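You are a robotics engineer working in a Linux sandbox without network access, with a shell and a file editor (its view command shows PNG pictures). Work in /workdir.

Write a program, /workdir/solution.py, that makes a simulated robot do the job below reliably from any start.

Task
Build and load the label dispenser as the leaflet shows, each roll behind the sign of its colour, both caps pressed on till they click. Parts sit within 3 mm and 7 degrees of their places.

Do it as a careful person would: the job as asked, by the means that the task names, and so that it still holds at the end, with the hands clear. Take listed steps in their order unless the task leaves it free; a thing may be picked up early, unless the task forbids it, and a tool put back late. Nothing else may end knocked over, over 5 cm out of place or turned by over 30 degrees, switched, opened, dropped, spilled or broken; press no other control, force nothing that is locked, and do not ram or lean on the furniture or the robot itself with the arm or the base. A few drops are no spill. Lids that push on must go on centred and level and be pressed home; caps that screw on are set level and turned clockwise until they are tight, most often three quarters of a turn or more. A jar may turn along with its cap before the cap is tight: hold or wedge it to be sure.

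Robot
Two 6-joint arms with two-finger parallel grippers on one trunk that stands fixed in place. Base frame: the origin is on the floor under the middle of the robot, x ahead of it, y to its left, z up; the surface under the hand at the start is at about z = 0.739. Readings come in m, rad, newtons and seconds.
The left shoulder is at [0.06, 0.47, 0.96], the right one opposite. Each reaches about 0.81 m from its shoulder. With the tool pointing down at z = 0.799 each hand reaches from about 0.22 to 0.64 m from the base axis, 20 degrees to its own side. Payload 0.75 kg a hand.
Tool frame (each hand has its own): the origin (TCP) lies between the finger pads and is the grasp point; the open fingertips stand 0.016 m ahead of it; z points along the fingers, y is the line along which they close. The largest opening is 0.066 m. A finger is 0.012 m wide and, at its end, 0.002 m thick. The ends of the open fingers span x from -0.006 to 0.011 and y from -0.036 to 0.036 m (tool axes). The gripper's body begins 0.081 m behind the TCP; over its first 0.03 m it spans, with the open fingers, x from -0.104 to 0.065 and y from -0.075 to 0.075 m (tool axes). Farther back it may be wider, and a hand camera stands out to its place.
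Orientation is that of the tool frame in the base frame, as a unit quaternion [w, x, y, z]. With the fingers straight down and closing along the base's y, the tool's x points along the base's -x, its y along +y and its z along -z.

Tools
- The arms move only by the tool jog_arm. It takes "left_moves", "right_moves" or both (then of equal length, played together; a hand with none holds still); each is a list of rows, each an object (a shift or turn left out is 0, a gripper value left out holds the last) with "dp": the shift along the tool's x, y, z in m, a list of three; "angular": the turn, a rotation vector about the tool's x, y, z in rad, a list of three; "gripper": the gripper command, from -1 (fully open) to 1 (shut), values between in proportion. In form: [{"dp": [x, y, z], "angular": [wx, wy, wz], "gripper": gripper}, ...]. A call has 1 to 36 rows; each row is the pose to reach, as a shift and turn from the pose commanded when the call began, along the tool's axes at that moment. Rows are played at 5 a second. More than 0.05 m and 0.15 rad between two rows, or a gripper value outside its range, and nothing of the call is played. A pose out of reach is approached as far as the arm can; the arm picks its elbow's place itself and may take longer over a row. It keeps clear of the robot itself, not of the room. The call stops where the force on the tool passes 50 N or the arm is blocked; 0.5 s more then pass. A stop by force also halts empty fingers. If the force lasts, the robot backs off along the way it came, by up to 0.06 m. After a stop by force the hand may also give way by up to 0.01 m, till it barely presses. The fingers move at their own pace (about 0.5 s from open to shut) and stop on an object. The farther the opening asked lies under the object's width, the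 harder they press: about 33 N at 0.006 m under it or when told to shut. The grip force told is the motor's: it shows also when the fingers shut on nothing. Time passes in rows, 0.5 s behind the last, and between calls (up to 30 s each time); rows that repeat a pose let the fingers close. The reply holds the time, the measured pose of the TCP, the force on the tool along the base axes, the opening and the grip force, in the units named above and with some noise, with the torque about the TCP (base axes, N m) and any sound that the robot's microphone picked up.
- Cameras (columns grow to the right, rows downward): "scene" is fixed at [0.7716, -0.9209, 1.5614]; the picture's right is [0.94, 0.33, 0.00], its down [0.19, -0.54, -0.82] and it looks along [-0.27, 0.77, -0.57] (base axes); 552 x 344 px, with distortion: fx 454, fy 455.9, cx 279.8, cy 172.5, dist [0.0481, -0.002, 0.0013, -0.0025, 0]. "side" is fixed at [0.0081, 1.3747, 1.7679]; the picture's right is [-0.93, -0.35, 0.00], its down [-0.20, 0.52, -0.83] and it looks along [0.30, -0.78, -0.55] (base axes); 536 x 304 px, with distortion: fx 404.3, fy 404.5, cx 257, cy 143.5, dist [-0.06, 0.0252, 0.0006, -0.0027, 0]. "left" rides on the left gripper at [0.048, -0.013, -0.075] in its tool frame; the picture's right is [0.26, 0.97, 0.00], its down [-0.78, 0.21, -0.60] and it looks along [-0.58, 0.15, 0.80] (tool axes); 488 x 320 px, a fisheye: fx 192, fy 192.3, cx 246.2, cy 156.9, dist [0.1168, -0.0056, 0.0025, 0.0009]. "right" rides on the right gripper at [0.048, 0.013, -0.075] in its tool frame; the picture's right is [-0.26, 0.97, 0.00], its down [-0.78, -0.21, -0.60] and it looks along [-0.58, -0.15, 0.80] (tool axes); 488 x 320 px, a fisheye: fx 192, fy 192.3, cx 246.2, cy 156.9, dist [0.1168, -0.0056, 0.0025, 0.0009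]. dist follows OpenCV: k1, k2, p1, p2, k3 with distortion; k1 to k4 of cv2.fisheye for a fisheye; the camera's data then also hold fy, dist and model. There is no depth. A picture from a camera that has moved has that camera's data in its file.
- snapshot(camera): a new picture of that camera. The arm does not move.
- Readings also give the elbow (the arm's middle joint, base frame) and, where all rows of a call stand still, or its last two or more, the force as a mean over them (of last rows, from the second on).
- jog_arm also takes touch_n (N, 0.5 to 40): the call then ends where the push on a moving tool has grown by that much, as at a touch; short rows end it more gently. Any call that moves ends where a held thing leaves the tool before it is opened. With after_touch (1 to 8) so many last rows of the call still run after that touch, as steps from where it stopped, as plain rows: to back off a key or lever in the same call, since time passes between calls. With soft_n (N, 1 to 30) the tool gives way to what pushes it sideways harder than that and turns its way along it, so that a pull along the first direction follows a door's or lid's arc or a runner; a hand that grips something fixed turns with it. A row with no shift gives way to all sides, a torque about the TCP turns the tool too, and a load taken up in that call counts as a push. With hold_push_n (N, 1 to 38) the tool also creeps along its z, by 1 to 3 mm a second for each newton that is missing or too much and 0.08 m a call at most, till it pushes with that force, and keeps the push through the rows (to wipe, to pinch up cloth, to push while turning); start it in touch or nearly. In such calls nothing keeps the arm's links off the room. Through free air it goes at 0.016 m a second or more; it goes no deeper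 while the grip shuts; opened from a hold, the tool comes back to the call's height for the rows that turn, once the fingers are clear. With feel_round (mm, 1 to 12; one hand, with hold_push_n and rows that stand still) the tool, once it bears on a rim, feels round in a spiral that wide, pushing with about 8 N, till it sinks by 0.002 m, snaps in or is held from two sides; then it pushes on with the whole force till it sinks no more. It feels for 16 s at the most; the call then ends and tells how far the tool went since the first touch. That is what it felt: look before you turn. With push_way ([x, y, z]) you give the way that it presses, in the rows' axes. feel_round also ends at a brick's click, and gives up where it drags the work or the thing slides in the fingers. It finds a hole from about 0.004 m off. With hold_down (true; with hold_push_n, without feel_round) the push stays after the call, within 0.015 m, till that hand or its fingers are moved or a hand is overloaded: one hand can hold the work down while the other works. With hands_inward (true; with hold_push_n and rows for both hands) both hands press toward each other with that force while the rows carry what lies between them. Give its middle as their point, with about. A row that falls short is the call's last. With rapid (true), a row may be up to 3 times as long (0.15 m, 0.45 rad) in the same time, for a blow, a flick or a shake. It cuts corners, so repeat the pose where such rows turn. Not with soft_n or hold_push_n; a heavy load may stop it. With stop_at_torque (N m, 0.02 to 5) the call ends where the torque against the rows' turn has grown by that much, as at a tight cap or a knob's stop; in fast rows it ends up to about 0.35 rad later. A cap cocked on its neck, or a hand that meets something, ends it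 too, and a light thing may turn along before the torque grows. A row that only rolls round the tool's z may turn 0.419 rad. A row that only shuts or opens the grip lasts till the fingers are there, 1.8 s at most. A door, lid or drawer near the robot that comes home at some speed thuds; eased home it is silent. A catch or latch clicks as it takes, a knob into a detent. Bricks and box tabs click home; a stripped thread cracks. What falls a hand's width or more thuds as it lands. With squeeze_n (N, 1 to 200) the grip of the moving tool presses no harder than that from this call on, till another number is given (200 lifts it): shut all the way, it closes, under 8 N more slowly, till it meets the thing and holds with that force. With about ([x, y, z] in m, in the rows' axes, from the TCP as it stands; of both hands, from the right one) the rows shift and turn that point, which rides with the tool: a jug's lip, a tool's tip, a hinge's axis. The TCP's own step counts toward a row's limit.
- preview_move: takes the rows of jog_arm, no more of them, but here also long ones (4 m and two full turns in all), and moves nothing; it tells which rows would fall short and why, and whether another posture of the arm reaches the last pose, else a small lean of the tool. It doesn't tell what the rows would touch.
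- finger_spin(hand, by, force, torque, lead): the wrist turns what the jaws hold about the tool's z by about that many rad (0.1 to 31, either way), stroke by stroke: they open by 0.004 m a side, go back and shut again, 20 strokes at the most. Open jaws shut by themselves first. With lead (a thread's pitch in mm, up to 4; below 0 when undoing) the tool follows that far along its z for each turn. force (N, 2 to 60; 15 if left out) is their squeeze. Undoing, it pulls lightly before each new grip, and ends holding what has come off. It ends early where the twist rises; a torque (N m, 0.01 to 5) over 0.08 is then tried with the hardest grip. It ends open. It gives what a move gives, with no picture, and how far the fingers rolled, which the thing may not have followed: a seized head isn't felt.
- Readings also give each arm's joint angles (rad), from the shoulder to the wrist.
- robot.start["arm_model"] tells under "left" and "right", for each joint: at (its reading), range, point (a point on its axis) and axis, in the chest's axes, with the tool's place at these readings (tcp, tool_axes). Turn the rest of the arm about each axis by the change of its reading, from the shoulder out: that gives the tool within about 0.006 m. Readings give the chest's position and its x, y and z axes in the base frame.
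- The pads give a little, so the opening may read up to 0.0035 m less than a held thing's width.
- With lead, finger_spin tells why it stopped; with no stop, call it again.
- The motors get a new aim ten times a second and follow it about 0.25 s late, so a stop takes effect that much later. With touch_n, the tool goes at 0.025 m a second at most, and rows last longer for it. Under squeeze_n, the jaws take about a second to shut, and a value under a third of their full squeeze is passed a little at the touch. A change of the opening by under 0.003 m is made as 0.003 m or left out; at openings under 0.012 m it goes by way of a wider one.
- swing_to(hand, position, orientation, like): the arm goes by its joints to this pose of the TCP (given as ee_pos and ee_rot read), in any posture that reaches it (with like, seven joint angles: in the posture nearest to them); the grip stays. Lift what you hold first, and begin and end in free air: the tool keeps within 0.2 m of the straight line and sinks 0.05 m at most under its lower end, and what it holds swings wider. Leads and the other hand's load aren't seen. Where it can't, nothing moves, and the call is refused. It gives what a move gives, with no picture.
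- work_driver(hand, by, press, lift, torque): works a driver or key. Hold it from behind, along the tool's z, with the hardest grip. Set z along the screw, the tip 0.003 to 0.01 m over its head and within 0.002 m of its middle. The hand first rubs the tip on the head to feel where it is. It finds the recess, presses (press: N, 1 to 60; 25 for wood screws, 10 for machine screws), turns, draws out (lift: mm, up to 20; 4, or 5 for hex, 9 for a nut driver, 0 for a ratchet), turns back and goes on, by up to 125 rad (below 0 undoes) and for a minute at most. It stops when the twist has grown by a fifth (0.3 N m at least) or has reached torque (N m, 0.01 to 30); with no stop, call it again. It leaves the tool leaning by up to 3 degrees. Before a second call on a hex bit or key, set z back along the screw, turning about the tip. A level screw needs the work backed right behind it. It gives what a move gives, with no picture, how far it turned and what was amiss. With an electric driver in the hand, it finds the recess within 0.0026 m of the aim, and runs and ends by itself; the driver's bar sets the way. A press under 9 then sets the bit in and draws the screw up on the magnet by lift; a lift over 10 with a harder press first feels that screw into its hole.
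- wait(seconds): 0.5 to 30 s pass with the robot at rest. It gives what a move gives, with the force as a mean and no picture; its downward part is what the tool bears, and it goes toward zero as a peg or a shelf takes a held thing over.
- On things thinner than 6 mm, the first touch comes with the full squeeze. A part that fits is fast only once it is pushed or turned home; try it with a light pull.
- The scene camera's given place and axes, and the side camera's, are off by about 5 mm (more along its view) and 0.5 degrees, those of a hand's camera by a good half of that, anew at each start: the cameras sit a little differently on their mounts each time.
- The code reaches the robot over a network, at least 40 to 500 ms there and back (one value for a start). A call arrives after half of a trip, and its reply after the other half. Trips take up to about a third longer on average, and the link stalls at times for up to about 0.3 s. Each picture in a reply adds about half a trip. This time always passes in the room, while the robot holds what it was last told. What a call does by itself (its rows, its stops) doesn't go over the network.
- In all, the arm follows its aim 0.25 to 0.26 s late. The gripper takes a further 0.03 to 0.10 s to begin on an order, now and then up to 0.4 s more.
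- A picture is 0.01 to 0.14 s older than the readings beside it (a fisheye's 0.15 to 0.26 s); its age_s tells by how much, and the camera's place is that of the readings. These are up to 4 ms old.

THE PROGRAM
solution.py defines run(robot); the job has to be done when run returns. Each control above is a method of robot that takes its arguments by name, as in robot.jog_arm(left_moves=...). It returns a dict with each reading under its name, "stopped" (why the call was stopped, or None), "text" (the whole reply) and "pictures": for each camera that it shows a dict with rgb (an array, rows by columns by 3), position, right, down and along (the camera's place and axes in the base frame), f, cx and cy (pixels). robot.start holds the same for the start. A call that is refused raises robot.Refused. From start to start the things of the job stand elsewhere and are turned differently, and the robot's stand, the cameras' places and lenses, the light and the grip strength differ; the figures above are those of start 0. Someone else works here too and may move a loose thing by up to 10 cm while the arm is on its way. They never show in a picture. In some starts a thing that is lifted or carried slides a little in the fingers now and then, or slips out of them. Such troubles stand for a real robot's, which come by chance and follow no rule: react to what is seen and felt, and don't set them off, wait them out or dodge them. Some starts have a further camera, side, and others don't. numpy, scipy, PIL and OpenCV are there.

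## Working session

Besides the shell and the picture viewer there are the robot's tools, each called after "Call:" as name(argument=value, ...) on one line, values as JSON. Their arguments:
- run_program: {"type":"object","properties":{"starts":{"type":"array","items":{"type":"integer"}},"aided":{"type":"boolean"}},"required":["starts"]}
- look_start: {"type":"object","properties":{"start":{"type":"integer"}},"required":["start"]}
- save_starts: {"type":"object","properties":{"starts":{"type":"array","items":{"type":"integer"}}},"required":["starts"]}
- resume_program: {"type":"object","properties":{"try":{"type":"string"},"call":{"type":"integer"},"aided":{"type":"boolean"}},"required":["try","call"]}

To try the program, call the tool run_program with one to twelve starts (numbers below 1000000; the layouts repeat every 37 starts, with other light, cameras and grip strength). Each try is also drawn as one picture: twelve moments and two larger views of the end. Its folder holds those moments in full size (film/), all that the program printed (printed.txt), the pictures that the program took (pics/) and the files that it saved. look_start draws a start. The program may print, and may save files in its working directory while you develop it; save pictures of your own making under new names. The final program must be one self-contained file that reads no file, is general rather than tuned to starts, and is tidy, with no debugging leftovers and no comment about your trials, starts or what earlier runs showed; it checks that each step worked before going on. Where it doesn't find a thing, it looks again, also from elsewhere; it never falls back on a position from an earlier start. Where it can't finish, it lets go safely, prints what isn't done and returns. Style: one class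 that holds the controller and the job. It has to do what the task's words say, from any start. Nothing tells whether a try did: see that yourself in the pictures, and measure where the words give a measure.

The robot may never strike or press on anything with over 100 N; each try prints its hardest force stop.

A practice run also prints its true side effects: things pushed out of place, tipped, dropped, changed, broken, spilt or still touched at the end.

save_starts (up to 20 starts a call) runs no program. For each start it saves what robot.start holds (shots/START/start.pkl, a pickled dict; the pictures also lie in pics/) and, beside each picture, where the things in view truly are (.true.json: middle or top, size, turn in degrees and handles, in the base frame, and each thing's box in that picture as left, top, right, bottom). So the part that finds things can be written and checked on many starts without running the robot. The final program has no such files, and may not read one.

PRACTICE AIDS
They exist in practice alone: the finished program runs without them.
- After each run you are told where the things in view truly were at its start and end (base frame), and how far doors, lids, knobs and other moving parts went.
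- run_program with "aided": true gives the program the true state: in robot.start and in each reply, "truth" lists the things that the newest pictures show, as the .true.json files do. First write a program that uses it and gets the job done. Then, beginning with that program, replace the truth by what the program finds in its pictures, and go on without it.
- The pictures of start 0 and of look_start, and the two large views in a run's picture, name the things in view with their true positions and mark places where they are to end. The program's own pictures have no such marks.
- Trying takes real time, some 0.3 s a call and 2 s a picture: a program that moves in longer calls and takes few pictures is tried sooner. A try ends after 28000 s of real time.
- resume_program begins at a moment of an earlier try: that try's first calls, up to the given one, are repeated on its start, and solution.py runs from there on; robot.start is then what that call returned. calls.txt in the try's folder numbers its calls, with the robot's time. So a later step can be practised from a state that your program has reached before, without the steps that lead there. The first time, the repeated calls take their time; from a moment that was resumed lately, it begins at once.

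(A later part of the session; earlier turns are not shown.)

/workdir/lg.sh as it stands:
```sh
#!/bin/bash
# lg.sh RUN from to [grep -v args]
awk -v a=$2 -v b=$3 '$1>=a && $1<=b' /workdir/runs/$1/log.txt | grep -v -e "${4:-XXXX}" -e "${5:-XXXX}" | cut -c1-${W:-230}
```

Call:
run_program(starts=[2,3,4,6,7,9,10,12,15,16,20,32], aided=true)

```text
start 2: the program ran to its end; ended at 1659 s after 619 calls; force stops 0; side effects: none; picture: runs/021_start2/film.png
truly, at the start (base frame, m): divider plate middle [0.549, 0.319, 0.772], turned -86.0 degrees; divider plate middle [0.552, 0.274, 0.772], turned -86.0 degrees; divider plate middle [0.555, 0.229, 0.772], turned -86.0 degrees; divider plate middle [0.558, 0.184, 0.772], turned -86.0 degrees; roller middle [0.381, 0.241, 0.761], turned -86.0 degrees; roller middle [0.437, 0.245, 0.761], turned -86.0 degrees; sticker roll middle [0.596, -0.272, 0.779], turned -86.0 degrees; lane sign middle [0.495, -0.353, 0.762], turned -86.0 degrees; sticker roll middle [0.601, -0.356, 0.779], turned -86.0 degrees; lane sign middle [0.486, -0.203, 0.762], turned -86.0 degrees; sticker roll middle [0.59, -0.187, 0.779], turned -86.0 degrees; lane sign middle [0.491, -0.278, 0.762], turned -86.0 degrees; guide bar middle [0.39, -0.019, 0.759], turned -86.0 degrees; push cap middle [0.392, -0.202, 0.754], turned 68.0 degrees; push cap middle [0.398, -0.281, 0.754], turned 99.0 degrees; dispenser kit board middle [0.495, -0.012, 0.747], turned -86.0 degrees
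truly, at the end (base frame, m): divider plate middle [0.553, 0.082, 0.778], turned -86.0 degrees; divider plate middle [0.556, 0.022, 0.778], turned -86.0 degrees; divider plate middle [0.56, -0.039, 0.778], turned 94.0 degrees; divider plate middle [0.564, -0.098, 0.778], turned 94.0 degrees; roller middle [0.585, -0.007, 0.796], turned -86.0 degrees; roller middle [0.532, -0.009, 0.796], turned -86.0 degrees; sticker roll middle [0.554, 0.05, 0.826], turned -86.0 degrees; lane sign middle [0.466, 0.047, 0.793], turned -87.0 degrees; sticker roll middle [0.558, -0.008, 0.826], turned -86.0 degrees; lane sign middle [0.47, -0.014, 0.793], turned -86.0 degrees; sticker roll middle [0.562, -0.066, 0.826], turned -86.0 degrees; lane sign middle [0.473, -0.073, 0.793], turned -86.0 degrees; guide bar middle [0.47, -0.013, 0.779], turned -87.0 degrees; push cap middle [0.465, 0.084, 0.794], turned -63.0 degrees; push cap middle [0.477, -0.112, 0.794], turned 63.0 degrees
The dispenser is built and loaded.
cpu 173

start 3: the program ran to its end; ended at 1076 s after 525 calls; force stops 0; side effects: none; picture: runs/021_start3/film.png
truly, at the start (base frame, m): divider plate middle [0.493, 0.258, 0.783], turned -94.0 degrees; divider plate middle [0.49, 0.214, 0.783], turned -94.0 degrees; divider plate middle [0.486, 0.169, 0.783], turned -94.0 degrees; divider plate middle [0.483, 0.124, 0.783], turned -94.0 degrees; roller middle [0.315, 0.204, 0.772], turned -94.0 degrees; roller middle [0.371, 0.2, 0.772], turned -94.0 degrees; sticker roll middle [0.46, -0.333, 0.791], turned -94.0 degrees; lane sign middle [0.35, -0.401, 0.773], turned -94.0 degrees; sticker roll middle [0.454, -0.418, 0.791], turned -94.0 degrees; lane sign middle [0.361,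 -0.251, 0.773], turned -94.0 degrees; sticker roll middle [0.466, -0.248, 0.791], turned -94.0 degrees; lane sign middle [0.356, -0.326, 0.773], turned -94.0 degrees; guide bar middle [0.29, -0.055, 0.77], turned -94.0 degrees; push cap middle [0.28, -0.255, 0.765], turned -94.0 degrees; push cap middle [0.275, -0.325, 0.765], turned -94.0 degrees; dispenser base middle [0.434, -0.066, 0.78], turned -94.0 degrees
truly, at the end (base frame, m): divider plate middle [0.465, 0.023, 0.789], turned -94.0 degrees; divider plate middle [0.46, -0.037, 0.789], turned -94.0 degrees; divider plate middle [0.456, -0.098, 0.789], turned 86.0 degrees; divider plate middle [0.452, -0.157, 0.789], turned 86.0 degrees; roller middle [0.485, -0.07, 0.807], turned -94.0 degrees; roller middle [0.432, -0.064, 0.807], turned -94.0 degrees; sticker roll middle [0.462, -0.008, 0.837], turned -94.0 degrees; lane sign middle [0.376, -0.001, 0.804], turned -94.0 degrees; sticker roll middle [0.459, -0.066, 0.838], turned -94.0 degrees; lane sign middle [0.371, -0.06, 0.804], turned -94.0 degrees; sticker roll middle [0.454, -0.128, 0.838], turned -94.0 degrees; lane sign middle [0.367, -0.12, 0.804], turned -94.0 degrees; guide bar middle [0.371, -0.06, 0.79], turned -94.0 degrees; push cap middle [0.378, 0.037, 0.805], turned 86.0 degrees; push cap middle [0.364, -0.159, 0.805], turned -20.0 degrees
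The dispenser is built and loaded.
cpu 112

start 4: the program ran to its end; ended at 1584 s after 674 calls; force stops 0; side effects: none; picture: runs/021_start4/film.png
truly, at the start (base frame, m): divider plate middle [0.596, 0.218, 0.772], turned -93.0 degrees; divider plate middle [0.593, 0.173, 0.772], turned -93.0 degrees; divider plate middle [0.591, 0.128, 0.772], turned -93.0 degrees; divider plate middle [0.588, 0.083, 0.772], turned -93.0 degrees; roller middle [0.419, 0.161, 0.761], turned -93.0 degrees; roller middle [0.475, 0.158, 0.761], turned -93.0 degrees; sticker roll middle [0.571, -0.374, 0.779], turned -93.0 degrees; lane sign middle [0.461, -0.443, 0.762], turned -93.0 degrees; sticker roll middle [0.566, -0.459, 0.779], turned -93.0 degrees; lane sign middle [0.47, -0.293, 0.762], turned -93.0 degrees; sticker roll middle [0.576, -0.289, 0.779], turned -93.0 degrees; lane sign middle [0.466, -0.368, 0.762], turned -93.0 degrees; guide bar middle [0.397, -0.098, 0.759], turned -93.0 degrees; push cap middle [0.39, -0.298, 0.754], turned -93.0 degrees; push cap middle [0.378, -0.357, 0.754], turned 11.0 degrees; dispenser kit board middle [0.502, -0.104, 0.747], turned -93.0 degrees
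truly, at the end (base frame, m): divider plate middle [0.571, -0.018, 0.778], turned 87.0 degrees; divider plate middle [0.568, -0.078, 0.778], turned 87.0 degrees; divider plate middle [0.564, -0.138, 0.778], turned 87.0 degrees; divider plate middle [0.561, -0.198, 0.778], turned 87.0 degrees; roller middle [0.593, -0.109, 0.796], turned -93.0 degrees; roller middle [0.539, -0.106, 0.796], turned -93.0 degrees; sticker roll middle [0.57, -0.049, 0.826], turned -93.0 degrees; lane sign middle [0.482, -0.044, 0.793], turned -94.0 degrees; sticker roll middle [0.566, -0.108, 0.826], turned -93.0 degrees; lane sign middle [0.479, -0.102, 0.793], turned -93.0 degrees; sticker roll middle [0.563, -0.167, 0.826], turned -93.0 degrees; lane sign middle [0.475, -0.163, 0.793], turned -94.0 degrees; guide bar middle [0.478, -0.103, 0.779], turned -93.0 degrees; push cap middle [0.484, -0.005, 0.794], turned 28.0 degrees; push cap middle [0.472, -0.201, 0.794], turned 89.0 degrees
The dispenser is built and loaded.
cpu 185

start 6: the program ran to its end; ended at 1682 s after 683 calls; force stops 0; side effects: none; picture: runs/021_start6/film.png
truly, at the start (base frame, m): divider plate middle [0.609, 0.342, 0.789], turned -90.0 degrees; divider plate middle [0.608, 0.297, 0.789], turned -90.0 degrees; divider plate middle [0.608, 0.252, 0.789], turned -90.0 degrees; divider plate middle [0.608, 0.207, 0.789], turned -90.0 degrees; roller middle [0.435, 0.275, 0.778], turned -90.0 degrees; roller middle [0.491, 0.275, 0.778], turned -90.0 degrees; sticker roll middle [0.615, -0.251, 0.796], turned -90.0 degrees; lane sign middle [0.509, -0.325, 0.779], turned -90.0 degrees; sticker roll middle [0.614, -0.336, 0.796], turned -90.0 degrees; lane sign middle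 [0.51, -0.175, 0.779], turned -90.0 degrees; sticker roll middle [0.615, -0.166, 0.796], turned -90.0 degrees; lane sign middle [0.51, -0.25, 0.779], turned -90.0 degrees; guide bar middle [0.426, 0.015, 0.776], turned -90.0 degrees; push cap middle [0.43, -0.185, 0.771], turned -90.0 degrees; push cap middle [0.43, -0.255, 0.771], turned -90.0 degrees; dispenser kit board middle [0.531, 0.015, 0.764], turned -90.0 degrees
truly, at the end (base frame, m): divider plate middle [0.596, 0.104, 0.795], turned -91.0 degrees; divider plate middle [0.596, 0.044, 0.795], turned -90.0 degrees; divider plate middle [0.595, -0.016, 0.795], turned 90.0 degrees; divider plate middle [0.595, -0.076, 0.795], turned 90.0 degrees; roller middle [0.622, 0.015, 0.813], turned -90.0 degrees; roller middle [0.569, 0.016, 0.813], turned -90.0 degrees; sticker roll middle [0.596, 0.074, 0.843], turned -90.0 degrees; lane sign middle [0.507, 0.074, 0.81], turned -90.0 degrees; sticker roll middle [0.595, 0.014, 0.843], turned -90.0 degrees; lane sign middle [0.507, 0.014, 0.81], turned -91.0 degrees; sticker roll middle [0.595, -0.045, 0.843], turned -90.0 degrees; lane sign middle [0.507, -0.046, 0.81], turned -91.0 degrees; guide bar middle [0.507, 0.014, 0.796], turned -90.0 degrees; push cap middle [0.508, 0.113, 0.811], turned 13.0 degrees; push cap middle [0.507, -0.083, 0.811], turned 60.0 degrees
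The dispenser is built and loaded.
cpu 191

start 7: the program ran to its end; ended at 1600 s after 646 calls; force stops 0; side effects: none; picture: runs/021_start7/film.png
truly, at the start (base frame, m): divider plate middle [0.518, 0.362, 0.784], turned -87.0 degrees; divider plate middle [0.521, 0.317, 0.784], turned -87.0 degrees; divider plate middle [0.523, 0.272, 0.784], turned -87.0 degrees; divider plate middle [0.525, 0.227, 0.784], turned -87.0 degrees; roller middle [0.349, 0.286, 0.772], turned -87.0 degrees; roller middle [0.405, 0.289, 0.772], turned -87.0 degrees; sticker roll middle [0.558, -0.229, 0.791], turned -87.0 degrees; lane sign middle [0.457, -0.309, 0.774], turned -87.0 degrees; sticker roll middle [0.562, -0.314, 0.791], turned -87.0 degrees; lane sign middle [0.449, -0.159, 0.774], turned -87.0 degrees; sticker roll middle [0.554, -0.144, 0.791], turned -87.0 degrees; lane sign middle [0.453, -0.234, 0.774], turned -87.0 degrees; guide bar middle [0.355, 0.026, 0.77], turned -87.0 degrees; push cap middle [0.37, -0.173, 0.765], turned -87.0 degrees; push cap middle [0.374, -0.243, 0.765], turned -87.0 degrees; dispenser base middle [0.5, 0.033, 0.781], turned -87.0 degrees
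truly, at the end (base frame, m): divider plate middle [0.52, 0.124, 0.79], turned -87.0 degrees; divider plate middle [0.523, 0.064, 0.79], turned -87.0 degrees; divider plate middle [0.526, 0.005, 0.79], turned -87.0 degrees; divider plate middle [0.529, -0.055, 0.79], turned 93.0 degrees; roller middle [0.551, 0.035, 0.807], turned -87.0 degrees; roller middle [0.498, 0.034, 0.807], turned -87.0 degrees; sticker roll middle [0.521, 0.092, 0.838], turned -87.0 degrees; lane sign middle [0.434, 0.091, 0.805], turned -87.0 degrees; sticker roll middle [0.524, 0.034, 0.838], turned -87.0 degrees; lane sign middle [0.437, 0.031, 0.805], turned -87.0 degrees; sticker roll middle [0.528, -0.024, 0.838], turned -87.0 degrees; lane sign middle [0.439, -0.03, 0.805], turned -87.0 degrees; guide bar middle [0.437, 0.031, 0.79], turned -87.0 degrees; push cap middle [0.431, 0.128, 0.805], turned -150.0 degrees; push cap middle [0.441, -0.068, 0.805], turned -84.0 degrees
The dispenser is built and loaded.
cpu 140

start 9: the program ran to its end; ended at 319 s after 108 calls; force stops 0; side effects: none; picture: runs/021_start9/film.png
truly, at the start (base frame, m): divider plate middle [0.513, 0.353, 0.785], turned -91.0 degrees; divider plate middle [0.512, 0.308, 0.785], turned -91.0 degrees; divider plate middle [0.511, 0.263, 0.785], turned -91.0 degrees; divider plate middle [0.511, 0.218, 0.785], turned -91.0 degrees; roller middle [0.339, 0.288, 0.774], turned -91.0 degrees; roller middle [0.395, 0.287, 0.774], turned -91.0 degrees; sticker roll middle [0.514, -0.24, 0.793], turned -91.0 degrees; lane sign middle [0.408, -0.313, 0.775], turned -91.0 degrees; sticker roll middle [0.514, -0.344, 0.793], turned -91.0 degrees; lane sign middle [0.411, -0.163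, 0.775], turned -91.0 degrees; sticker roll middle [0.516, -0.155, 0.793], turned -91.0 degrees; lane sign middle [0.409, -0.238, 0.775], turned -91.0 degrees; guide bar middle [0.328, 0.028, 0.772], turned -91.0 degrees; push cap middle [0.33, -0.172, 0.767], turned -91.0 degrees; push cap middle [0.329, -0.242, 0.767], turned -91.0 degrees; dispenser base middle [0.473, 0.026, 0.782], turned -91.0 degrees
truly, at the end (base frame, m): divider plate middle [0.513, 0.353, 0.785], turned -91.0 degrees; divider plate middle [0.512, 0.308, 0.785], turned -91.0 degrees; divider plate middle [0.511, 0.263, 0.785], turned -91.0 degrees; divider plate middle [0.358, 0.28, 0.76], turned 7.0 degrees; roller middle [0.338, 0.288, 0.774], turned -91.0 degrees; roller middle [0.395, 0.287, 0.774], turned -91.0 degrees; sticker roll middle [0.514, -0.24, 0.793], turned -91.0 degrees; lane sign middle [0.408, -0.313, 0.775], turned -91.0 degrees; sticker roll middle [0.514, -0.344, 0.793], turned -91.0 degrees; lane sign middle [0.411, -0.163, 0.775], turned -91.0 degrees; sticker roll middle [0.516, -0.155, 0.793], turned -91.0 degrees; lane sign middle [0.409, -0.238, 0.775], turned -91.0 degrees; guide bar middle [0.328, 0.028, 0.772], turned -91.0 degrees; push cap middle [0.33, -0.172, 0.767], turned -91.0 degrees; push cap middle [0.329, -0.242, 0.767], turned -91.0 degrees
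Given up: the fingers missed the divider 1.
Given up: the divider 1 slipped out.
Not done: divider 1, divider 2, divider 3, divider 4, far roller, near roller, guide bar, left cap, right cap, yellow roll, red roll, green roll, red sign, yellow sign, green sign.
cpu 47

start 10: the program ran to its end; ended at 1237 s after 538 calls; force stops 0; side effects: none; picture: runs/021_start10/film.png
truly, at the start (base frame, m): divider plate middle [0.547, 0.328, 0.787], turned -97.0 degrees; divider plate middle [0.542, 0.284, 0.787], turned -97.0 degrees; divider plate middle [0.537, 0.239, 0.787], turned -97.0 degrees; divider plate middle [0.532, 0.194, 0.787], turned -97.0 degrees; roller middle [0.368, 0.281, 0.775], turned -97.0 degrees; roller middle [0.423, 0.275, 0.775], turned -97.0 degrees; sticker roll middle [0.489, -0.261, 0.794], turned -97.0 degrees; lane sign middle [0.376, -0.324, 0.777], turned -97.0 degrees; sticker roll middle [0.479, -0.346, 0.794], turned -97.0 degrees; lane sign middle [0.393, -0.175, 0.777], turned -97.0 degrees; sticker roll middle [0.499, -0.177, 0.794], turned -97.0 degrees; lane sign middle [0.385, -0.249, 0.777], turned -97.0 degrees; guide bar middle [0.331, 0.024, 0.773], turned -97.0 degrees; push cap middle [0.313, -0.176, 0.768], turned -97.0 degrees; push cap middle [0.305, -0.245, 0.768], turned -97.0 degrees; dispenser kit board middle [0.435, 0.012, 0.761], turned -97.0 degrees
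truly, at the end (base frame, m): divider plate middle [0.51, 0.093, 0.793], turned -97.0 degrees; divider plate middle [0.503, 0.034, 0.793], turned -97.0 degrees; divider plate middle [0.496, -0.026, 0.793], turned -97.0 degrees; divider plate middle [0.489, -0.086, 0.793], turned 83.0 degrees; roller middle [0.526, 0.0, 0.81], turned -97.0 degrees; roller middle [0.473, 0.006, 0.81], turned -97.0 degrees; sticker roll middle [0.506, 0.063, 0.841], turned -97.0 degrees; lane sign middle [0.418, 0.074, 0.808], turned -97.0 degrees; sticker roll middle [0.5, 0.005, 0.841], turned -97.0 degrees; lane sign middle [0.411, 0.015, 0.808], turned -97.0 degrees; sticker roll middle [0.492, -0.054, 0.841], turned -97.0 degrees; lane sign middle [0.405, -0.044, 0.808], turned -97.0 degrees; guide bar middle [0.412, 0.015, 0.793], turned -97.0 degrees; push cap middle [0.423, 0.112, 0.808], turned -126.0 degrees; push cap middle [0.4, -0.083, 0.808], turned 82.0 degrees
The dispenser is built and loaded.
cpu 109

start 12: the program ran to its end; ended at 1339 s after 580 calls; force stops 0; side effects: none; picture: runs/021_start12/film.png
truly, at the start (base frame, m): divider plate middle [0.495, 0.435, 0.775], turned -83.0 degrees; divider plate middle [0.501, 0.39, 0.775], turned -83.0 degrees; divider plate middle [0.506, 0.345, 0.775], turned -83.0 degrees; divider plate middle [0.511, 0.301, 0.775], turned -83.0 degrees; roller middle [0.332, 0.347, 0.763], turned -83.0 degrees; roller middle [0.387, 0.354, 0.763], turned -83.0 degrees; sticker roll middle [0.576, -0.152, 0.782], turned -83.0 degrees; lane sign middle [0.48, -0.239, 0.765], turned -83.0 degrees; sticker roll middle [0.586, -0.237, 0.782], turned -83.0 degrees; lane sign middle [0.462, -0.09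, 0.765], turned -83.0 degrees; sticker roll middle [0.565, -0.068, 0.782], turned -83.0 degrees; lane sign middle [0.471, -0.165, 0.765], turned -83.0 degrees; guide bar middle [0.355, 0.088, 0.761], turned -83.0 degrees; push cap middle [0.384, -0.11, 0.756], turned -83.0 degrees; push cap middle [0.373, -0.179, 0.756], turned 43.0 degrees; dispenser kit board middle [0.46, 0.101, 0.749], turned -83.0 degrees
truly, at the end (base frame, m): divider plate middle [0.513, 0.198, 0.781], turned -83.0 degrees; divider plate middle [0.52, 0.138, 0.781], turned -83.0 degrees; divider plate middle [0.527, 0.079, 0.781], turned -83.0 degrees; divider plate middle [0.534, 0.019, 0.781], turned -83.0 degrees; roller middle [0.55, 0.111, 0.798], turned -83.0 degrees; roller middle [0.497, 0.104, 0.798], turned -83.0 degrees; sticker roll middle [0.517, 0.167, 0.829], turned -83.0 degrees; lane sign middle [0.43, 0.158, 0.796], turned -83.0 degrees; sticker roll middle [0.524, 0.108, 0.829], turned -83.0 degrees; lane sign middle [0.437, 0.098, 0.796], turned -83.0 degrees; sticker roll middle [0.531, 0.049, 0.829], turned -83.0 degrees; lane sign middle [0.444, 0.039, 0.796], turned -83.0 degrees; guide bar middle [0.436, 0.098, 0.781], turned -83.0 degrees; push cap middle [0.424, 0.195, 0.797], turned 82.0 degrees; push cap middle [0.448, 0.0, 0.797], turned 133.0 degrees; dispenser kit board middle [0.46, 0.101, 0.749], turned -83.0 degrees
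The dispenser is built and loaded.
cpu 125

start 15: the program ran to its end; ended at 1496 s after 594 calls; force stops 0; side effects: none; picture: runs/021_start15/film.png
truly, at the start (base frame, m): divider plate middle [0.491, 0.306, 0.77], turned -87.0 degrees; divider plate middle [0.493, 0.261, 0.77], turned -87.0 degrees; divider plate middle [0.495, 0.216, 0.77], turned -87.0 degrees; divider plate middle [0.497, 0.171, 0.77], turned -87.0 degrees; roller middle [0.321, 0.23, 0.758], turned -87.0 degrees; roller middle [0.377, 0.233, 0.758], turned -87.0 degrees; sticker roll middle [0.53, -0.285, 0.777], turned -87.0 degrees; lane sign middle [0.428, -0.365, 0.76], turned -87.0 degrees; sticker roll middle [0.534, -0.37, 0.777], turned -87.0 degrees; lane sign middle [0.421, -0.215, 0.76], turned -87.0 degrees; sticker roll middle [0.525, -0.2, 0.777], turned -87.0 degrees; lane sign middle [0.425, -0.29, 0.76], turned -87.0 degrees; guide bar middle [0.327, -0.03, 0.757], turned -87.0 degrees; push cap middle [0.342, -0.229, 0.752], turned -87.0 degrees; push cap middle [0.345, -0.299, 0.752], turned -87.0 degrees; dispenser base middle [0.472, -0.023, 0.767], turned -87.0 degrees
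truly, at the end (base frame, m): divider plate middle [0.492, 0.068, 0.776], turned -87.0 degrees; divider plate middle [0.495, 0.008, 0.776], turned -87.0 degrees; divider plate middle [0.498, -0.051, 0.776], turned 93.0 degrees; divider plate middle [0.501, -0.111, 0.776], turned 93.0 degrees; roller middle [0.523, -0.02, 0.793], turned -87.0 degrees; roller middle [0.47, -0.023, 0.793], turned -87.0 degrees; sticker roll middle [0.493, 0.039, 0.824], turned -87.0 degrees; lane sign middle [0.406, 0.034, 0.791], turned -87.0 degrees; sticker roll middle [0.496, -0.021, 0.824], turned -87.0 degrees; lane sign middle [0.409, -0.026, 0.791], turned -87.0 degrees; sticker roll middle [0.499, -0.079, 0.824], turned -87.0 degrees; lane sign middle [0.412, -0.086, 0.791], turned -87.0 degrees; guide bar middle [0.409, -0.026, 0.777], turned -87.0 degrees; push cap middle [0.403, 0.072, 0.792], turned 78.0 degrees; push cap middle [0.413, -0.124, 0.792], turned 5.0 degrees; red t-shirt middle [0.678, 0.496, 0.767], its own corners (two of the hem, then the upper outer ends) [[0.61, 0.499, 0.736], [0.672, 0.496, 0.736], [0.717, 0.408, 0.738], [0.618, 0.556, 0.736]], the middle of its top edge [0.782, 0.478, 0.736], 19% lying open
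The dispenser is built and loaded.
cpu 145

start 16: the program ran to its end; ended at 1213 s after 545 calls; force stops 0; side effects: none; picture: runs/021_start16/film.png
truly, at the start (base frame, m): divider plate middle [0.449, 0.281, 0.787], turned -83.0 degrees; divider plate middle [0.454, 0.236, 0.787], turned -83.0 degrees; divider plate middle [0.459, 0.192, 0.787], turned -83.0 degrees; divider plate middle [0.464, 0.147, 0.787], turned -83.0 degrees; roller middle [0.285, 0.194, 0.776], turned -83.0 degrees; roller middle [0.34, 0.2, 0.776], turned -83.0 degrees; sticker roll middle [0.525, -0.297, 0.795], turned 86.0 degrees; lane sign middle [0.431, -0.393, 0.777], turned -83.0 degrees; sticker roll middle [0.536, -0.391, 0.794], turned -83.0 degrees; lane sign middle [0.414, -0.244, 0.777], turned -83.0 degrees; sticker roll middle [0.517, -0.222, 0.794], turned -83.0 degrees; lane sign middle [0.422, -0.319, 0.777], turned -83.0 degrees; guide bar middle [0.307, -0.065, 0.774], turned -83.0 degrees; push cap middle [0.335, -0.263, 0.769], turned -83.0 degrees; push cap middle [0.343, -0.333, 0.769], turned -83.0 degrees; dispenser base middle [0.451, -0.048, 0.784], turned -83.0 degrees
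truly, at the end (base frame, m): divider plate middle [0.465, 0.044, 0.793], turned -83.0 degrees; divider plate middle [0.472, -0.016, 0.793], turned -83.0 degrees; divider plate middle [0.479, -0.076, 0.793], turned 97.0 degrees; divider plate middle [0.486, -0.135, 0.793], turned 97.0 degrees; roller middle [0.502, -0.043, 0.811], turned -83.0 degrees; roller middle [0.449, -0.047, 0.811], turned -83.0 degrees; sticker roll middle [0.469, 0.013, 0.842], turned 97.0 degrees; lane sign middle [0.382, 0.004, 0.808], turned -83.0 degrees; sticker roll middle [0.476, -0.046, 0.842], turned -83.0 degrees; lane sign middle [0.389, -0.055, 0.808], turned -83.0 degrees; sticker roll middle [0.483, -0.106, 0.842], turned -83.0 degrees; lane sign middle [0.396, -0.114, 0.808], turned -84.0 degrees; guide bar middle [0.389, -0.055, 0.794], turned -83.0 degrees; push cap middle [0.377, 0.042, 0.809], turned 37.0 degrees; push cap middle [0.399, -0.153, 0.809], turned -168.0 degrees; red t-shirt middle [0.623, 0.483, 0.784], its own corners (two of the hem, then the upper outer ends) [[0.555, 0.482, 0.753], [0.616, 0.482, 0.753], [0.667, 0.398, 0.755], [0.559, 0.538, 0.753]], the middle of its top edge [0.727, 0.471, 0.753], 19% lying open
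The dispenser is built and loaded.
cpu 138

start 20: the program ran to its end; ended at 1405 s after 581 calls; force stops 0; side effects: none; picture: runs/021_start20/film.png
truly, at the start (base frame, m): divider plate middle [0.496, 0.318, 0.788], turned -85.0 degrees; divider plate middle [0.5, 0.273, 0.788], turned -85.0 degrees; divider plate middle [0.503, 0.228, 0.788], turned -85.0 degrees; divider plate middle [0.507, 0.183, 0.788], turned -85.0 degrees; roller middle [0.329, 0.237, 0.777], turned -85.0 degrees; roller middle [0.385, 0.241, 0.777], turned -85.0 degrees; sticker roll middle [0.553, -0.272, 0.795], turned -85.0 degrees; lane sign middle [0.455, -0.355, 0.778], turned -85.0 degrees; sticker roll middle [0.56, -0.357, 0.795], turned -85.0 degrees; lane sign middle [0.443, -0.206, 0.778], turned -85.0 degrees; sticker roll middle [0.547, -0.187, 0.795], turned -85.0 degrees; lane sign middle [0.449, -0.28, 0.778], turned -85.0 degrees; guide bar middle [0.343, -0.023, 0.775], turned -85.0 degrees; push cap middle [0.364, -0.222, 0.77], turned -85.0 degrees; push cap middle [0.369, -0.292, 0.77], turned -85.0 degrees; dispenser base middle [0.487, -0.011, 0.785], turned -85.0 degrees
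truly, at the end (base frame, m): divider plate middle [0.504, 0.08, 0.794], turned -85.0 degrees; divider plate middle [0.509, 0.02, 0.794], turned -85.0 degrees; divider plate middle [0.514, -0.039, 0.794], turned 95.0 degrees; divider plate middle [0.519, -0.099, 0.794], turned 95.0 degrees; roller middle [0.538, -0.008, 0.812], turned -85.0 degrees; roller middle [0.485, -0.012, 0.812], turned -85.0 degrees; sticker roll middle [0.506, 0.05, 0.842], turned -85.0 degrees; lane sign middle [0.42, 0.044, 0.809], turned -85.0 degrees; sticker roll middle [0.511, -0.01, 0.842], turned -85.0 degrees; lane sign middle [0.424, -0.015, 0.809], turned -85.0 degrees; sticker roll middle [0.516, -0.068, 0.842], turned -85.0 degrees; lane sign middle [0.429, -0.076, 0.809], turned -86.0 degrees; guide bar middle [0.424, -0.016, 0.795], turned -85.0 degrees; push cap middle [0.416, 0.081, 0.81], turned -164.0 degrees; push cap middle [0.431, -0.114, 0.81], turned 139.0 degrees; red t-shirt middle [0.677, 0.514, 0.786], its own corners (two of the hem, then the upper outer ends) [[0.609, 0.515, 0.754], [0.67, 0.513, 0.754], [0.718, 0.427, 0.756], [0.615, 0.571, 0.754]], the middle of its top edge [0.781, 0.499, 0.754], 19% lying open
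The dispenser is built and loaded.
cpu 137

start 32: the program ran to its end; ended at 1364 s after 562 calls; force stops 0; side effects: none; picture: runs/021_start32/film.png
truly, at the start (base frame, m): divider plate middle [0.636, 0.295, 0.771], turned -92.0 degrees; divider plate middle [0.634, 0.25, 0.771], turned -92.0 degrees; divider plate middle [0.633, 0.205, 0.771], turned -92.0 degrees; divider plate middle [0.632, 0.16, 0.771], turned -92.0 degrees; roller middle [0.461, 0.233, 0.759], turned -92.0 degrees; roller middle [0.517, 0.231, 0.759], turned -92.0 degrees; sticker roll middle [0.629, -0.297, 0.778], turned -92.0 degrees; lane sign middle [0.522, -0.369, 0.761], turned -92.0 degrees; sticker roll middle [0.627, -0.382, 0.778], turned -92.0 degrees; lane sign middle [0.526, -0.219, 0.761], turned -92.0 degrees; sticker roll middle [0.631, -0.212, 0.778], turned -92.0 degrees; lane sign middle [0.524, -0.294, 0.761], turned -92.0 degrees; guide bar middle [0.446, -0.027, 0.757], turned -92.0 degrees; push cap middle [0.446, -0.227, 0.752], turned -92.0 degrees; push cap middle [0.444, -0.297, 0.752], turned -92.0 degrees; dispenser kit board middle [0.551, -0.03, 0.745], turned -92.0 degrees
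truly, at the end (base frame, m): divider plate middle [0.618, 0.058, 0.777], turned -92.0 degrees; divider plate middle [0.616, -0.002, 0.777], turned -92.0 degrees; divider plate middle [0.615, -0.061, 0.777], turned 88.0 degrees; divider plate middle [0.613, -0.122, 0.777], turned 88.0 degrees; roller middle [0.642, -0.032, 0.794], turned -92.0 degrees; roller middle [0.589, -0.031, 0.794], turned -92.0 degrees; sticker roll middle [0.617, 0.028, 0.825], turned -92.0 degrees; lane sign middle [0.522, -0.369, 0.761], turned -92.0 degrees; sticker roll middle [0.615, -0.031, 0.825], turned -92.0 degrees; lane sign middle [0.526, -0.219, 0.761], turned -92.0 degrees; sticker roll middle [0.614, -0.088, 0.825], turned -92.0 degrees; lane sign middle [0.524, -0.294, 0.761], turned -92.0 degrees; guide bar middle [0.528, -0.029, 0.777], turned -92.0 degrees; push cap middle [0.53, 0.069, 0.793], turned 59.0 degrees; push cap middle [0.525, -0.127, 0.793], turned 75.0 degrees
Given up: no hand can bring the green roll to its place.
Not done: green roll, red sign, yellow sign, green sign.
cpu 160
```

```bash
cd /workdir && ./lg.sh 021_start9 10 110 | cut -c1-220
```

```text
10   look 3 l 628 0.91 [0.6 0.6 -1.2 | 2 2 -1] base [-0.1 0.0 -0.0 | -0 0 0] w 66.0
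13   look 4 r 1121 0.89 [-10.4 -3.3 0.1 | 12 14 39] base [-0.2 0.0 -0.0 | -0 0 0] w 66.0
15   look 5 r 915 0.9 [0.9 1.2 -0.2 | -8 -2 1] base [-0.2 0.2 -0.0 | -0 0 0] w 66.0
17   look 6 r 378 0.83 [-0.5 0.8 0.2 | 7 4 -2] base [-0.1 0.2 -0.0 | -0 0 0] w 66.0
18 plan divider 1 0.5s cost 8.8 left at [-20.   0.  33.] dir [24.1 -0. ] cam 88 HANDOVER [20. -0. 33.]
21   look 7 l 1148 0.92 [-0.5 -0.3 0.1 | -2 -0 0] base [-0.2 0.2 -0.0 | -0 0 0] w 35.0
21     sight divider 1 True 77 0.76 [-0.2 -0.1 -0.0 | 0 -0 0] 77 0.76 [-0.3 -0.1 -0.1 | 1 -0 1] at [74.8 192.4 -0.0 | 0 -0 0]
22     settle [0.7 0.0 -1.9 | -0 3 -3]
23   look 8 l 1102 0.91 [0.4 -0.4 -0.0 | 3 -3 -3] base [-0.1 0.2 -0.0 | -0 0 0] w 19.0
23     sight divider 1 True 81 0.78 [-0.1 0.1 -0.0 | 0 -0 -1] 81 0.79 [-0.3 0.1 -0.0 | 1 -0 -1] at [74.7 192.4 -0.0 | 0 -0 -0]
24     settle [0.6 -0.4 1.3 | -2 -2 -2]
27   look 9 l 1148 0.92 [-0.3 0.3 -0.2 | -1 2 3] base [-0.2 0.2 -0.0 | 0 0 0] w 3.9
27     sight divider 1 False 85 0.15 [0.1 0.0 0.1 | -1 -3 1] 86 0.10 [-0.8 -0.7 2.7 | -2 -50 -5] at [72.4 189.4 51.7 | 0 4 -7]
27   SEEK divider 1 held False [9] [7.0, 7.0, 6.6] mid [ 72.5 189.4  77.7]  0 4 -7]
27   TOOK divider 1 w 3.9 slip [1.0 -0.0 1.3 | -0 -5 -0]
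27 plan divider 1 0.3s cost 5.5 left at [-19.2   0.   34.2] dir [24.2 -0.1] cam 88 HANDOVER [20.  0. 33.]
31   look 10 l 609 0.88 [-0.2 0.1 -0.2 | -1 1 0] base [-0.7 0.1 -0.0 | 0 0 -2] w 3.9
31     sight divider 1 False 100 0.07 [0.2 -0.0 0.2 | -1 -3 1] 94 0.34 [-0.9 -1.8 6.8 | -14 17 3] at [-142.3 -30.5 153.2 | -515 412 -1481]
31   SEEK divider 1 held False [10] [-0.1, -0.2, -0.2] mid [-127.8  -28.6  174.7]  -515 412 -1481]
34   look 11 r 498 0.95 [0.6 0.9 -0.7 | -4 -2 1] base [-0.1 -0.0 -0.0 | 0 0 -1] w 35.0
34     sight divider 1 False 90 0.17 [-1.3 0.4 -0.1 | -14 -3 7] 121 0.42 [-2.2 -2.4 -4.6 | -85 42 29] at [-142.3 -30.6 153.2 | -515 412 -1481]
34   SEEK divider 1 held False [11] [0.1, 0.0, -0.0] mid [-127.8  -28.7  174.7]  -515 412 -1481]
37     settle [1.7 0.2 0.1 | 4 -7 4] [1.6 0.4 0.2 | 0 -3 0] [1.4 0.2 -0.1 | 0 -3 0]
38   look 12 r 524 0.88 [-0.3 -0.2 -0.5 | 2 3 2] base [-1.0 -0.1 -0.0 | 0 0 -1] w 19.0
38     sight divider 1 False 93 0.10 [0.3 0.5 -0.1 | -9 1 -0] 100 0.32 [-0.9 1.4 -0.2 | -19 -5 18] at [-142.3 -30.6 153.2 | -515 412 -1481]
39     settle [0.3 -0.6 -0.6 | -3 -5 -2]
41 TROUBLE Setback('the fingers missed the divider 1') 
42 plan divider 1 0.3s cost 5.5 left at [-19.2   0.   34.2] dir [-27.4 -28.1] cam 74 HANDOVER [20.  0. 33.]
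45   look 13 l 618 0.87 [0.0 0.2 0.3 | -1 -2 0] base [-1.3 -0.2 -0.0 | 0 0 -2] w 3.9
45     sight divider 1 False 100 0.07 [0.3 -0.0 0.2 | -0 -2 0] 97 0.32 [-0.9 -1.8 6.6 | -17 -10 4] at [-144.0 -31.8 154.7 | -518 410 -1484]
45   SEEK divider 1 held False [13] [0.0, -0.0, -0.1] mid [-129.4  -29.9  176.2]  -518 410 -1484]
47   look 14 r 489 0.9 [0.2 0.0 0.2 | -0 1 -2] base [-1.4 -0.2 -0.0 | 0 0 -2] w 35.0
47     sight divider 1 False 129 0.43 [-0.3 0.3 -0.1 | -24 1 12] 125 0.42 [-1.9 1.3 -4.3 | -14 50 29] at [-144.0 -31.8 154.7 | -518 410 -1484]
47   SEEK divider 1 held False [14] [-0.1, -0.1, -0.1] mid [-129.4  -29.9  176.2]  -518 410 -1484]
48     settle [-0.6 0.5 -0.1 | -4 5 2]
49   look 15 r 512 0.89 [-0.3 0.3 -0.1 | 1 0 0] base [-1.8 -0.2 -0.0 | 0 0 -1] w 19.0
49     sight divider 1 False 93 0.12 [0.2 0.4 -0.1 | -9 1 -4] 95 0.34 [0.3 2.3 -2.1 | -9 6 40] at [-144.0 -31.8 154.7 | -518 410 -1484]
50     settle [-0.5 -0.5 -2.2 | -7 0 -4]
52 TROUBLE Setback('the fingers missed the divider 1') 
53 plan divider 1 0.3s cost 5.5 left at [-19.2   0.   34.2] dir [-27.5 -28.2] cam 74 HANDOVER [20.  0. 33.]
56   look 16 l 557 0.86 [0.1 -0.1 -0.3 | -1 1 -2] base [-2.0 -0.3 -0.0 | 0 0 -5] w 3.9
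56     sight divider 1 False 100 0.08 [0.1 -0.1 0.1 | 0 0 -0] 95 0.29 [-2.4 -1.9 5.8 | -5 -38 -10] at [-143.6 -31.8 155.7 | -520 408 -1484]
56   SEEK divider 1 held False [16] [-0.1, -0.1, -0.1] mid [-129.1  -29.8  177.2]  -520 408 -1484]
58   look 17 r 414 0.88 [-0.1 0.0 0.4 | -2 -0 2] base [-1.9 -0.3 -0.0 | 0 0 -4] w 35.0
58     sight divider 1 False 93 0.22 [0.1 0.5 0.0 | -23 1 5] 121 0.47 [-2.2 -0.5 -8.3 | -46 25 33] at [-143.6 -31.8 155.7 | -520 408 -1484]
58   SEEK divider 1 held False [17] [-0.0, -0.1, -0.1] mid [-129.1  -29.8  177.2]  -520 408 -1484]
61     settle [-1.4 1.1 0.1 | -3 2 -5] [-1.5 0.6 -0.5 | -1 3 1] [-1.1 0.3 -1.0 | -1 -0 2]
62   look 18 r 473 0.88 [-0.1 0.0 -0.2 | 2 -0 -2] base [-2.1 -0.3 -0.0 | 0 0 -3] w 19.0
62     sight divider 1 False 95 0.16 [-0.2 0.5 -0.1 | -8 -1 -2] 123 0.25 [-0.9 1.5 -4.2 | -19 15 49] at [-143.6 -31.9 155.8 | -520 408 -1484]
63     settle [0.9 -0.1 -0.1 | -2 -0 1]
65 TROUBLE Setback('the fingers missed the divider 1') 
66 plan divider 1 0.3s cost 5.5 left at [-19.2   0.   34.2] dir [-27.5 -28.3] cam 74 HANDOVER [20.  0. 33.]
69   look 19 l 526 0.83 [0.3 -0.3 0.1 | -1 -3 1] base [-2.6 -0.4 -0.0 | -0 0 -4] w 3.9
69     sight divider 1 False 100 0.07 [-0.0 -0.1 0.1 | -0 2 -0] 94 0.29 [-1.3 -1.8 6.0 | -12 -58 -7] at [-144.2 -33.1 156.6 | -522 408 -1491]
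69   SEEK divider 1 held False [19] [-0.1, -0.1, -0.1] mid [-129.6  -31.1  178.1]  -522 408 -1491]
71   look 20 r 411 0.87 [-0.1 -0.1 0.5 | -0 0 1] base [-2.3 -0.4 -0.0 | -0 0 -3] w 35.0
71     sight divider 1 False 130 0.44 [0.0 0.1 -0.3 | -35 1 28] 51 0.47 [-2.2 -0.0 -3.0 | -41 20 39] at [-144.2 -33.1 156.7 | -523 408 -1491]
71   SEEK divider 1 held False [20] [-0.0, -0.1, -0.1] mid [-129.6  -31.1  178.2]  -523 408 -1491]
73     settle [0.8 -1.3 0.8 | -0 1 2] [0.6 -0.7 0.1 | -2 1 -1]
74   look 21 r 422 0.87 [0.3 -0.0 -0.5 | -0 2 -1] base [-2.4 -0.4 -0.0 | -0 0 -2] w 19.0
74     sight divider 1 False 93 0.15 [0.0 0.6 0.0 | -5 -0 -3] 96 0.35 [-0.6 2.9 -2.6 | 5 18 53] at [-144.2 -33.1 156.7 | -522 408 -1491]
75     settle [0.9 -0.5 -0.4 | -2 2 -0]
77 TROUBLE Setback('the fingers missed the divider 1') 
78 plan divider 1 0.3s cost 5.5 left at [-19.2   0.   34.2] dir [-27.7 -28.3] cam 74 HANDOVER [20.  0. 33.]
81   look 22 l 495 0.83 [-0.0 -0.1 0.4 | -1 2 -2] base [-2.8 -0.4 -0.0 | -0 0 -3] w 3.9
81     sight divider 1 False 100 0.07 [0.4 -0.1 0.3 | 0 -2 -0] 95 0.28 [-1.5 -1.8 6.1 | -10 -51 -8] at [-144.4 -33.9 154.9 | -531 408 -1481]
81   SEEK divider 1 held False [22] [-0.0, -0.1, -0.1] mid [-129.8  -31.7  176.3]  -531 408 -1481]
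83   look 23 r 402 0.87 [-0.4 0.0 0.4 | -1 -2 1] base [-2.5 -0.4 -0.0 | -0 0 -2] w 35.0
83     sight divider 1 False 95 0.15 [-0.5 0.3 -0.0 | -14 -2 6] 117 0.46 [-2.4 -1.4 -3.3 | -59 46 37] at [-144.3 -33.8 154.9 | -531 408 -1481]
83   SEEK divider 1 held False [23] [-0.0, -0.0, -0.0] mid [-129.7  -31.6  176.2]  -531 408 -1481]
85     settle [0.9 1.4 -1.6 | -0 -1 1] [0.5 1.0 -0.5 | 3 1 2]
86   look 24 r 413 0.86 [0.2 0.1 -0.3 | 0 2 -0] base [-2.5 -0.3 -0.0 | -0 0 -2] w 19.0
86     sight divider 1 False 93 0.10 [0.2 0.4 -0.0 | -7 0 -2] 131 0.21 [0.4 0.4 -5.6 | -35 16 54] at [-144.3 -33.8 154.9 | -531 408 -1481]
89     settle [0.4 -1.5 -0.7 | 1 4 -0] [-0.1 -1.3 -1.1 | -1 2 -0] [-0.5 -0.0 -1.1 | -1 2 -0]
91 TROUBLE Setback('the fingers missed the divider 1') 
92 plan divider 1 0.3s cost 5.5 left at [-19.2   0.   34.2] dir [-27.8 -28.6] cam 73 HANDOVER [20.  0. 33.]
95   look 25 l 508 0.81 [0.1 0.1 -0.3 | 2 -2 2] base [-2.8 -0.4 -0.0 | -0 0 -2] w 3.9
95     sight divider 1 False 100 0.11 [0.2 -0.1 0.2 | 0 -1 -0] 97 0.30 [-1.3 -1.9 6.0 | -8 -40 -9] at [-143.5 -31.6 155.5 | -515 408 -1490]
95   SEEK divider 1 held False [25] [-0.2, -0.2, -0.2] mid [-129.   -29.7  177. ]  -515 408 -1490]
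97   look 26 r 408 0.88 [-0.2 -0.3 0.2 | 1 -2 1] base [-2.5 -0.4 -0.0 | -0 0 -2] w 35.0
97     sight divider 1 False 128 0.49 [-0.1 0.1 -0.4 | -31 1 26] 52 0.41 [-2.4 -1.1 -3.1 | -56 1 44] at [-143.4 -31.7 155.6 | -514 407 -1492]
97   SEEK divider 1 held False [26] [-0.0, -0.1, -0.1] mid [-129.   -29.8  177.1]  -514 407 -1492]
98     settle [0.5 0.7 -1.2 | -3 -3 -1]
99   look 27 r 431 0.86 [0.3 0.2 -0.2 | 1 3 -2] base [-2.5 -0.4 -0.0 | -0 0 -1] w 19.0
99     sight divider 1 False 94 0.16 [0.3 0.4 -0.1 | -10 1 -3] 131 0.26 [-1.7 0.1 -3.3 | -45 2 49] at [-143.4 -31.7 155.6 | -514 407 -1492]
100     settle [1.0 0.1 -0.2 | -1 2 -2]
102 TROUBLE Setback('the fingers missed the divider 1') 
105 TEXT stopped in row 13 (left hand): the held thing left the tool; the commanded pose is now the measured one
105 STOPPED stopped in row 13 (left hand): the held thing left the tool; the commanded pose is now the measured one
105 WIDTH left 3.9 -> 0.0
106 SYNC left True q [0.13 0.65 1.74 0.61 1.37 1.57] wrist [492. 411. 952.] tcp [391. 311. 812.] other [ 290. -443.  980.]
```

```bash
cd /workdir && grep -n "green roll" runs/021_start32/log.txt | head -3; tail -42 runs/021_start32/log.txt | cut -c1-220; E=2 python3 err.py 021
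```

```text
379:499 plan green roll 0.3s cost 7.7 right at [-4.9  0.  27.6] dir [19.5  0. ] cam 87
381:504     sight green roll True 135 0.95 [1.0 -0.3 0.2 | 0 -0 -1] 135 0.98 [0.9 -0.2 1.4 | 3 0 -1] at [86.0 -180.3 34.7 | 0 -0 -1]
384:506     sight green roll True 155 0.74 [-0.2 0.3 0.3 | 0 0 -2] 155 0.95 [-0.3 -0.1 1.7 | 2 0 -2] at [85.7 -180.4 36.4 | 3 0 -2]
534 plan green roll 1.3s cost inf
534 TROUBLE Setback('no hand can bring the green roll to its place') 
539   vantage right [  6.8 -85.8 177.1] 1.5s
540   look 164 r 920 0.92 [0.0 0.2 -0.2 | -0 -1 -1] base [-0.1 0.1 0.1 | 0 -0 0] w 65.7
541   vantage right [  13.5 -146.   128.9] 1.1s
542   look 165 r 807 0.78 [0.0 -0.3 0.2 | -0 1 -2] base [-0.0 0.1 0.1 | 0 -0 -0] w 65.7
542   SEEK green roll loose True [164, 165] [10.0, 9.7, 9.4] mid [ 63.9 -56.1  82.6]  12 25 -1]
542   SEAT green roll False 302 0.71 [-0.1 3.5 0.7 | 1 0 0] 308 0.71 [-0.1 3.8 0.9 | 12 -1 2]
542 plan green roll 1.3s cost inf
542 TROUBLE Setback('no hand can bring the green roll to its place') 
545   vantage right [ 11.5 -91.4 176.9] 3.7s
546   look 166 r 877 0.83 [-0.2 0.3 -0.2 | -1 -0 1] base [-0.2 0.1 0.1 | 0 -0 0] w 65.7
547   vantage right [-39.5 -38.2 128.4] 1.2s
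548   look 167 r 900 0.92 [-0.2 -0.1 0.5 | 2 1 -0] base [-0.2 0.1 0.1 | 0 -0 0] w 65.7
548   SEEK green roll loose True [166, 167] [6.7, 6.4, 5.9] mid [ 64.2 -56.6  82.9]  -2 4 -11]
548   SEAT green roll False 292 0.82 [-0.0 3.6 0.4 | -1 -0 -3] 308 0.81 [0.3 3.3 1.1 | -3 3 -11]
548 plan green roll 1.4s cost inf
548 TROUBLE Setback('no hand can bring the green roll to its place') 
549   vantage right [ 10.6 -89.9 177.8] 1.2s
550   look 168 r 863 0.84 [0.1 -0.1 -0.3 | -1 -2 1] base [-0.3 0.1 0.1 | 0 -0 1] w 65.7
551   vantage right [-39.4 -39.3 130.1] 1.3s
552   look 169 r 892 0.92 [0.1 0.0 0.3 | -0 2 -2] base [-0.2 0.1 0.1 | 0 -0 1] w 65.7
552   SEEK green roll loose True [168, 169] [6.5, 6.2, 6.1] mid [ 64.4 -56.6  82.9]  -2 1 -12]
552   SEAT green roll False 305 0.77 [-0.1 3.7 0.2 | -1 -0 -2] 303 0.82 [0.5 3.3 1.3 | -2 1 -12]
552 plan green roll 1.3s cost inf
552 TROUBLE Setback('no hand can bring the green roll to its place') 
553   vantage right [ 10.5 -89.1 176.2] 1.1s
554   look 170 r 878 0.84 [-0.1 -0.1 -0.4 | 0 -2 2] base [-0.3 0.1 0.1 | 0 -0 1] w 65.7
555   vantage right [-39.  -38.3 128.6] 1.2s
556   look 171 r 870 0.92 [0.0 0.3 0.3 | 2 0 -2] base [-0.3 0.1 0.1 | 0 -0 1] w 65.7
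556   SEEK green roll loose True [170, 171] [6.6, 6.4, 6.2] mid [ 64.1 -56.6  82.8]  -2 -0 -10]
556   SEAT green roll False 291 0.81 [0.2 3.6 0.6 | -1 -0 -5] 307 0.79 [0.2 3.3 1.2 | -2 1 -11]
556 plan green roll 1.3s cost inf
556 TROUBLE Setback('no hand can bring the green roll to its place') 
557   vantage right [ 11.1 -87.5 174.6] 1.1s
558   look 172 r 877 0.84 [-0.1 -0.2 -0.3 | -1 1 1] base [-0.3 0.0 0.1 | 0 -0 2] w 65.7
559   vantage right [-36.5 -40.3 128.3] 1.2s
560   look 173 r 865 0.92 [-0.0 0.0 0.4 | 0 0 -1] base [-0.3 0.1 0.0 | 0 -0 1] w 65.7
560   SEEK green roll loose True [172, 173] [6.6, 6.3, 6.2] mid [ 64.1 -56.5  82.9]  0 1 -9]
560   SEAT green roll False 309 0.82 [-0.3 3.7 0.1 | -0 0 -1] 310 0.82 [0.4 3.4 1.3 | -0 1 -12]
560 plan green roll 1.2s cost inf
560 TROUBLE Setback('no hand can bring the green roll to its place') 
021_start10 base [ 0.2 -0.   0.1] believed-true [-0.3  0.1 -0. ]

021_start12 base [-0.3 -0.4  0.1] believed-true [ 0.2  0.5 -0.1]

021_start15 base [ 0.3 -0.3 -0.1] believed-true [-0.1  0.2  0.1]
  green roll [ 0.3  2.8 -0.1][-0.6 -0.8  0.6]
021_start16 base [ 0.6  0.3 -0.1] believed-true [ 0.2 -0.4  0.1]

021_start2 base [-0.4  0.1 -0.1] believed-true [0.  0.  0.1]
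  green roll [ 0.5  2.4 -0.1][-0.6 -0.4  0.1]
021_start20 base [-0.5  0.5 -0.1] believed-true [ 0.5 -0.6  0.1]

021_start3 base [-0.5 -0.3 -0.1] believed-true [0.6 0.3 0.1]
  yellow roll [0.9 1.8 0.9][-1.3  0.2  0.3]
021_start32 base [-0.4  0.1  0.1] believed-true [ 0.  -0.1 -0. ]
  green roll [ 0.6  3.7 -0.1][-0.7 -0.   0.1]  red sign [   4.6 -399.8  -31. ][-0.3 -0.3 -0.1]  yellow sign [   4.4 -189.8  -31. ][ 0.  -0.4 -0.1]  green sign [   4.5 -204.8  -31. ][-0.1 -0.3 -0.1]
021_start4 base [ 0.5 -0.  -0.1] believed-true [-0.3  0.   0. ]

021_start6 base [-0.4 -0.6 -0.1] believed-true [-0.3  1.2  0.1]
  near roller [-0.   2.   0.4][-0.4  0.5 -0.3]
021_start7 base [ 0.2 -0.3  0.1] believed-true [-0.3  0.3 -0.1]
  red roll [-0.1 -2.1 -0.1][-0.9 -0.1  0.2]  green roll [ 1.1  1.7 -0.1][-1.  -0.1  0.7]
021_start9 base [-0.1 -0.  -0.1] believed-true [-0.1  0.2  0.1]
  divider 1 [ 11.2 282.5  -6. ][-0.4 -0.1  0.1]  divider 2 [ 10.6 267.5  -6. ][0.5 0.  0.1]  divider 3 [ 11.  252.5  -6. ][0.1 0.  0.1]  divider 4 [ 11.3 237.5  -6. ][-0.3  0.   0.1]  far roller [-188.7  260.   -34.6][ 0.8  0.  -0.4]  near roller [-79.7 259.9 -34.6][-0.2  0.2 -0.4]  guide bar [-81.   -0.1 -19.5][ 0.1  0.1 -0.4]  left cap [ -76.2 -298.   -39.5][ 0.2  0.1 -0.4]  right cap [ -76.2 -172.   -39.5][ 0.2  0.1 -0.4]  yellow roll [  22.3 -369.4  -46.1][-1.2 19.4 -0.9]  red roll [  20.8 -325.4  -46.1][ 0.3  0.4 -0.9]  green roll [  21.6 -120.4  -46.1][-0.5  0.4 -0.9]  red sign [   3.9 -399.9  -31. ][ 0.2 -0.1  0.1]  yellow sign [   4.7 -189.9  -31. ][-0.7 -0.1  0.1]  green sign [   3.8 -204.9  -31. ][ 0.3 -0.1  0.1]
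```

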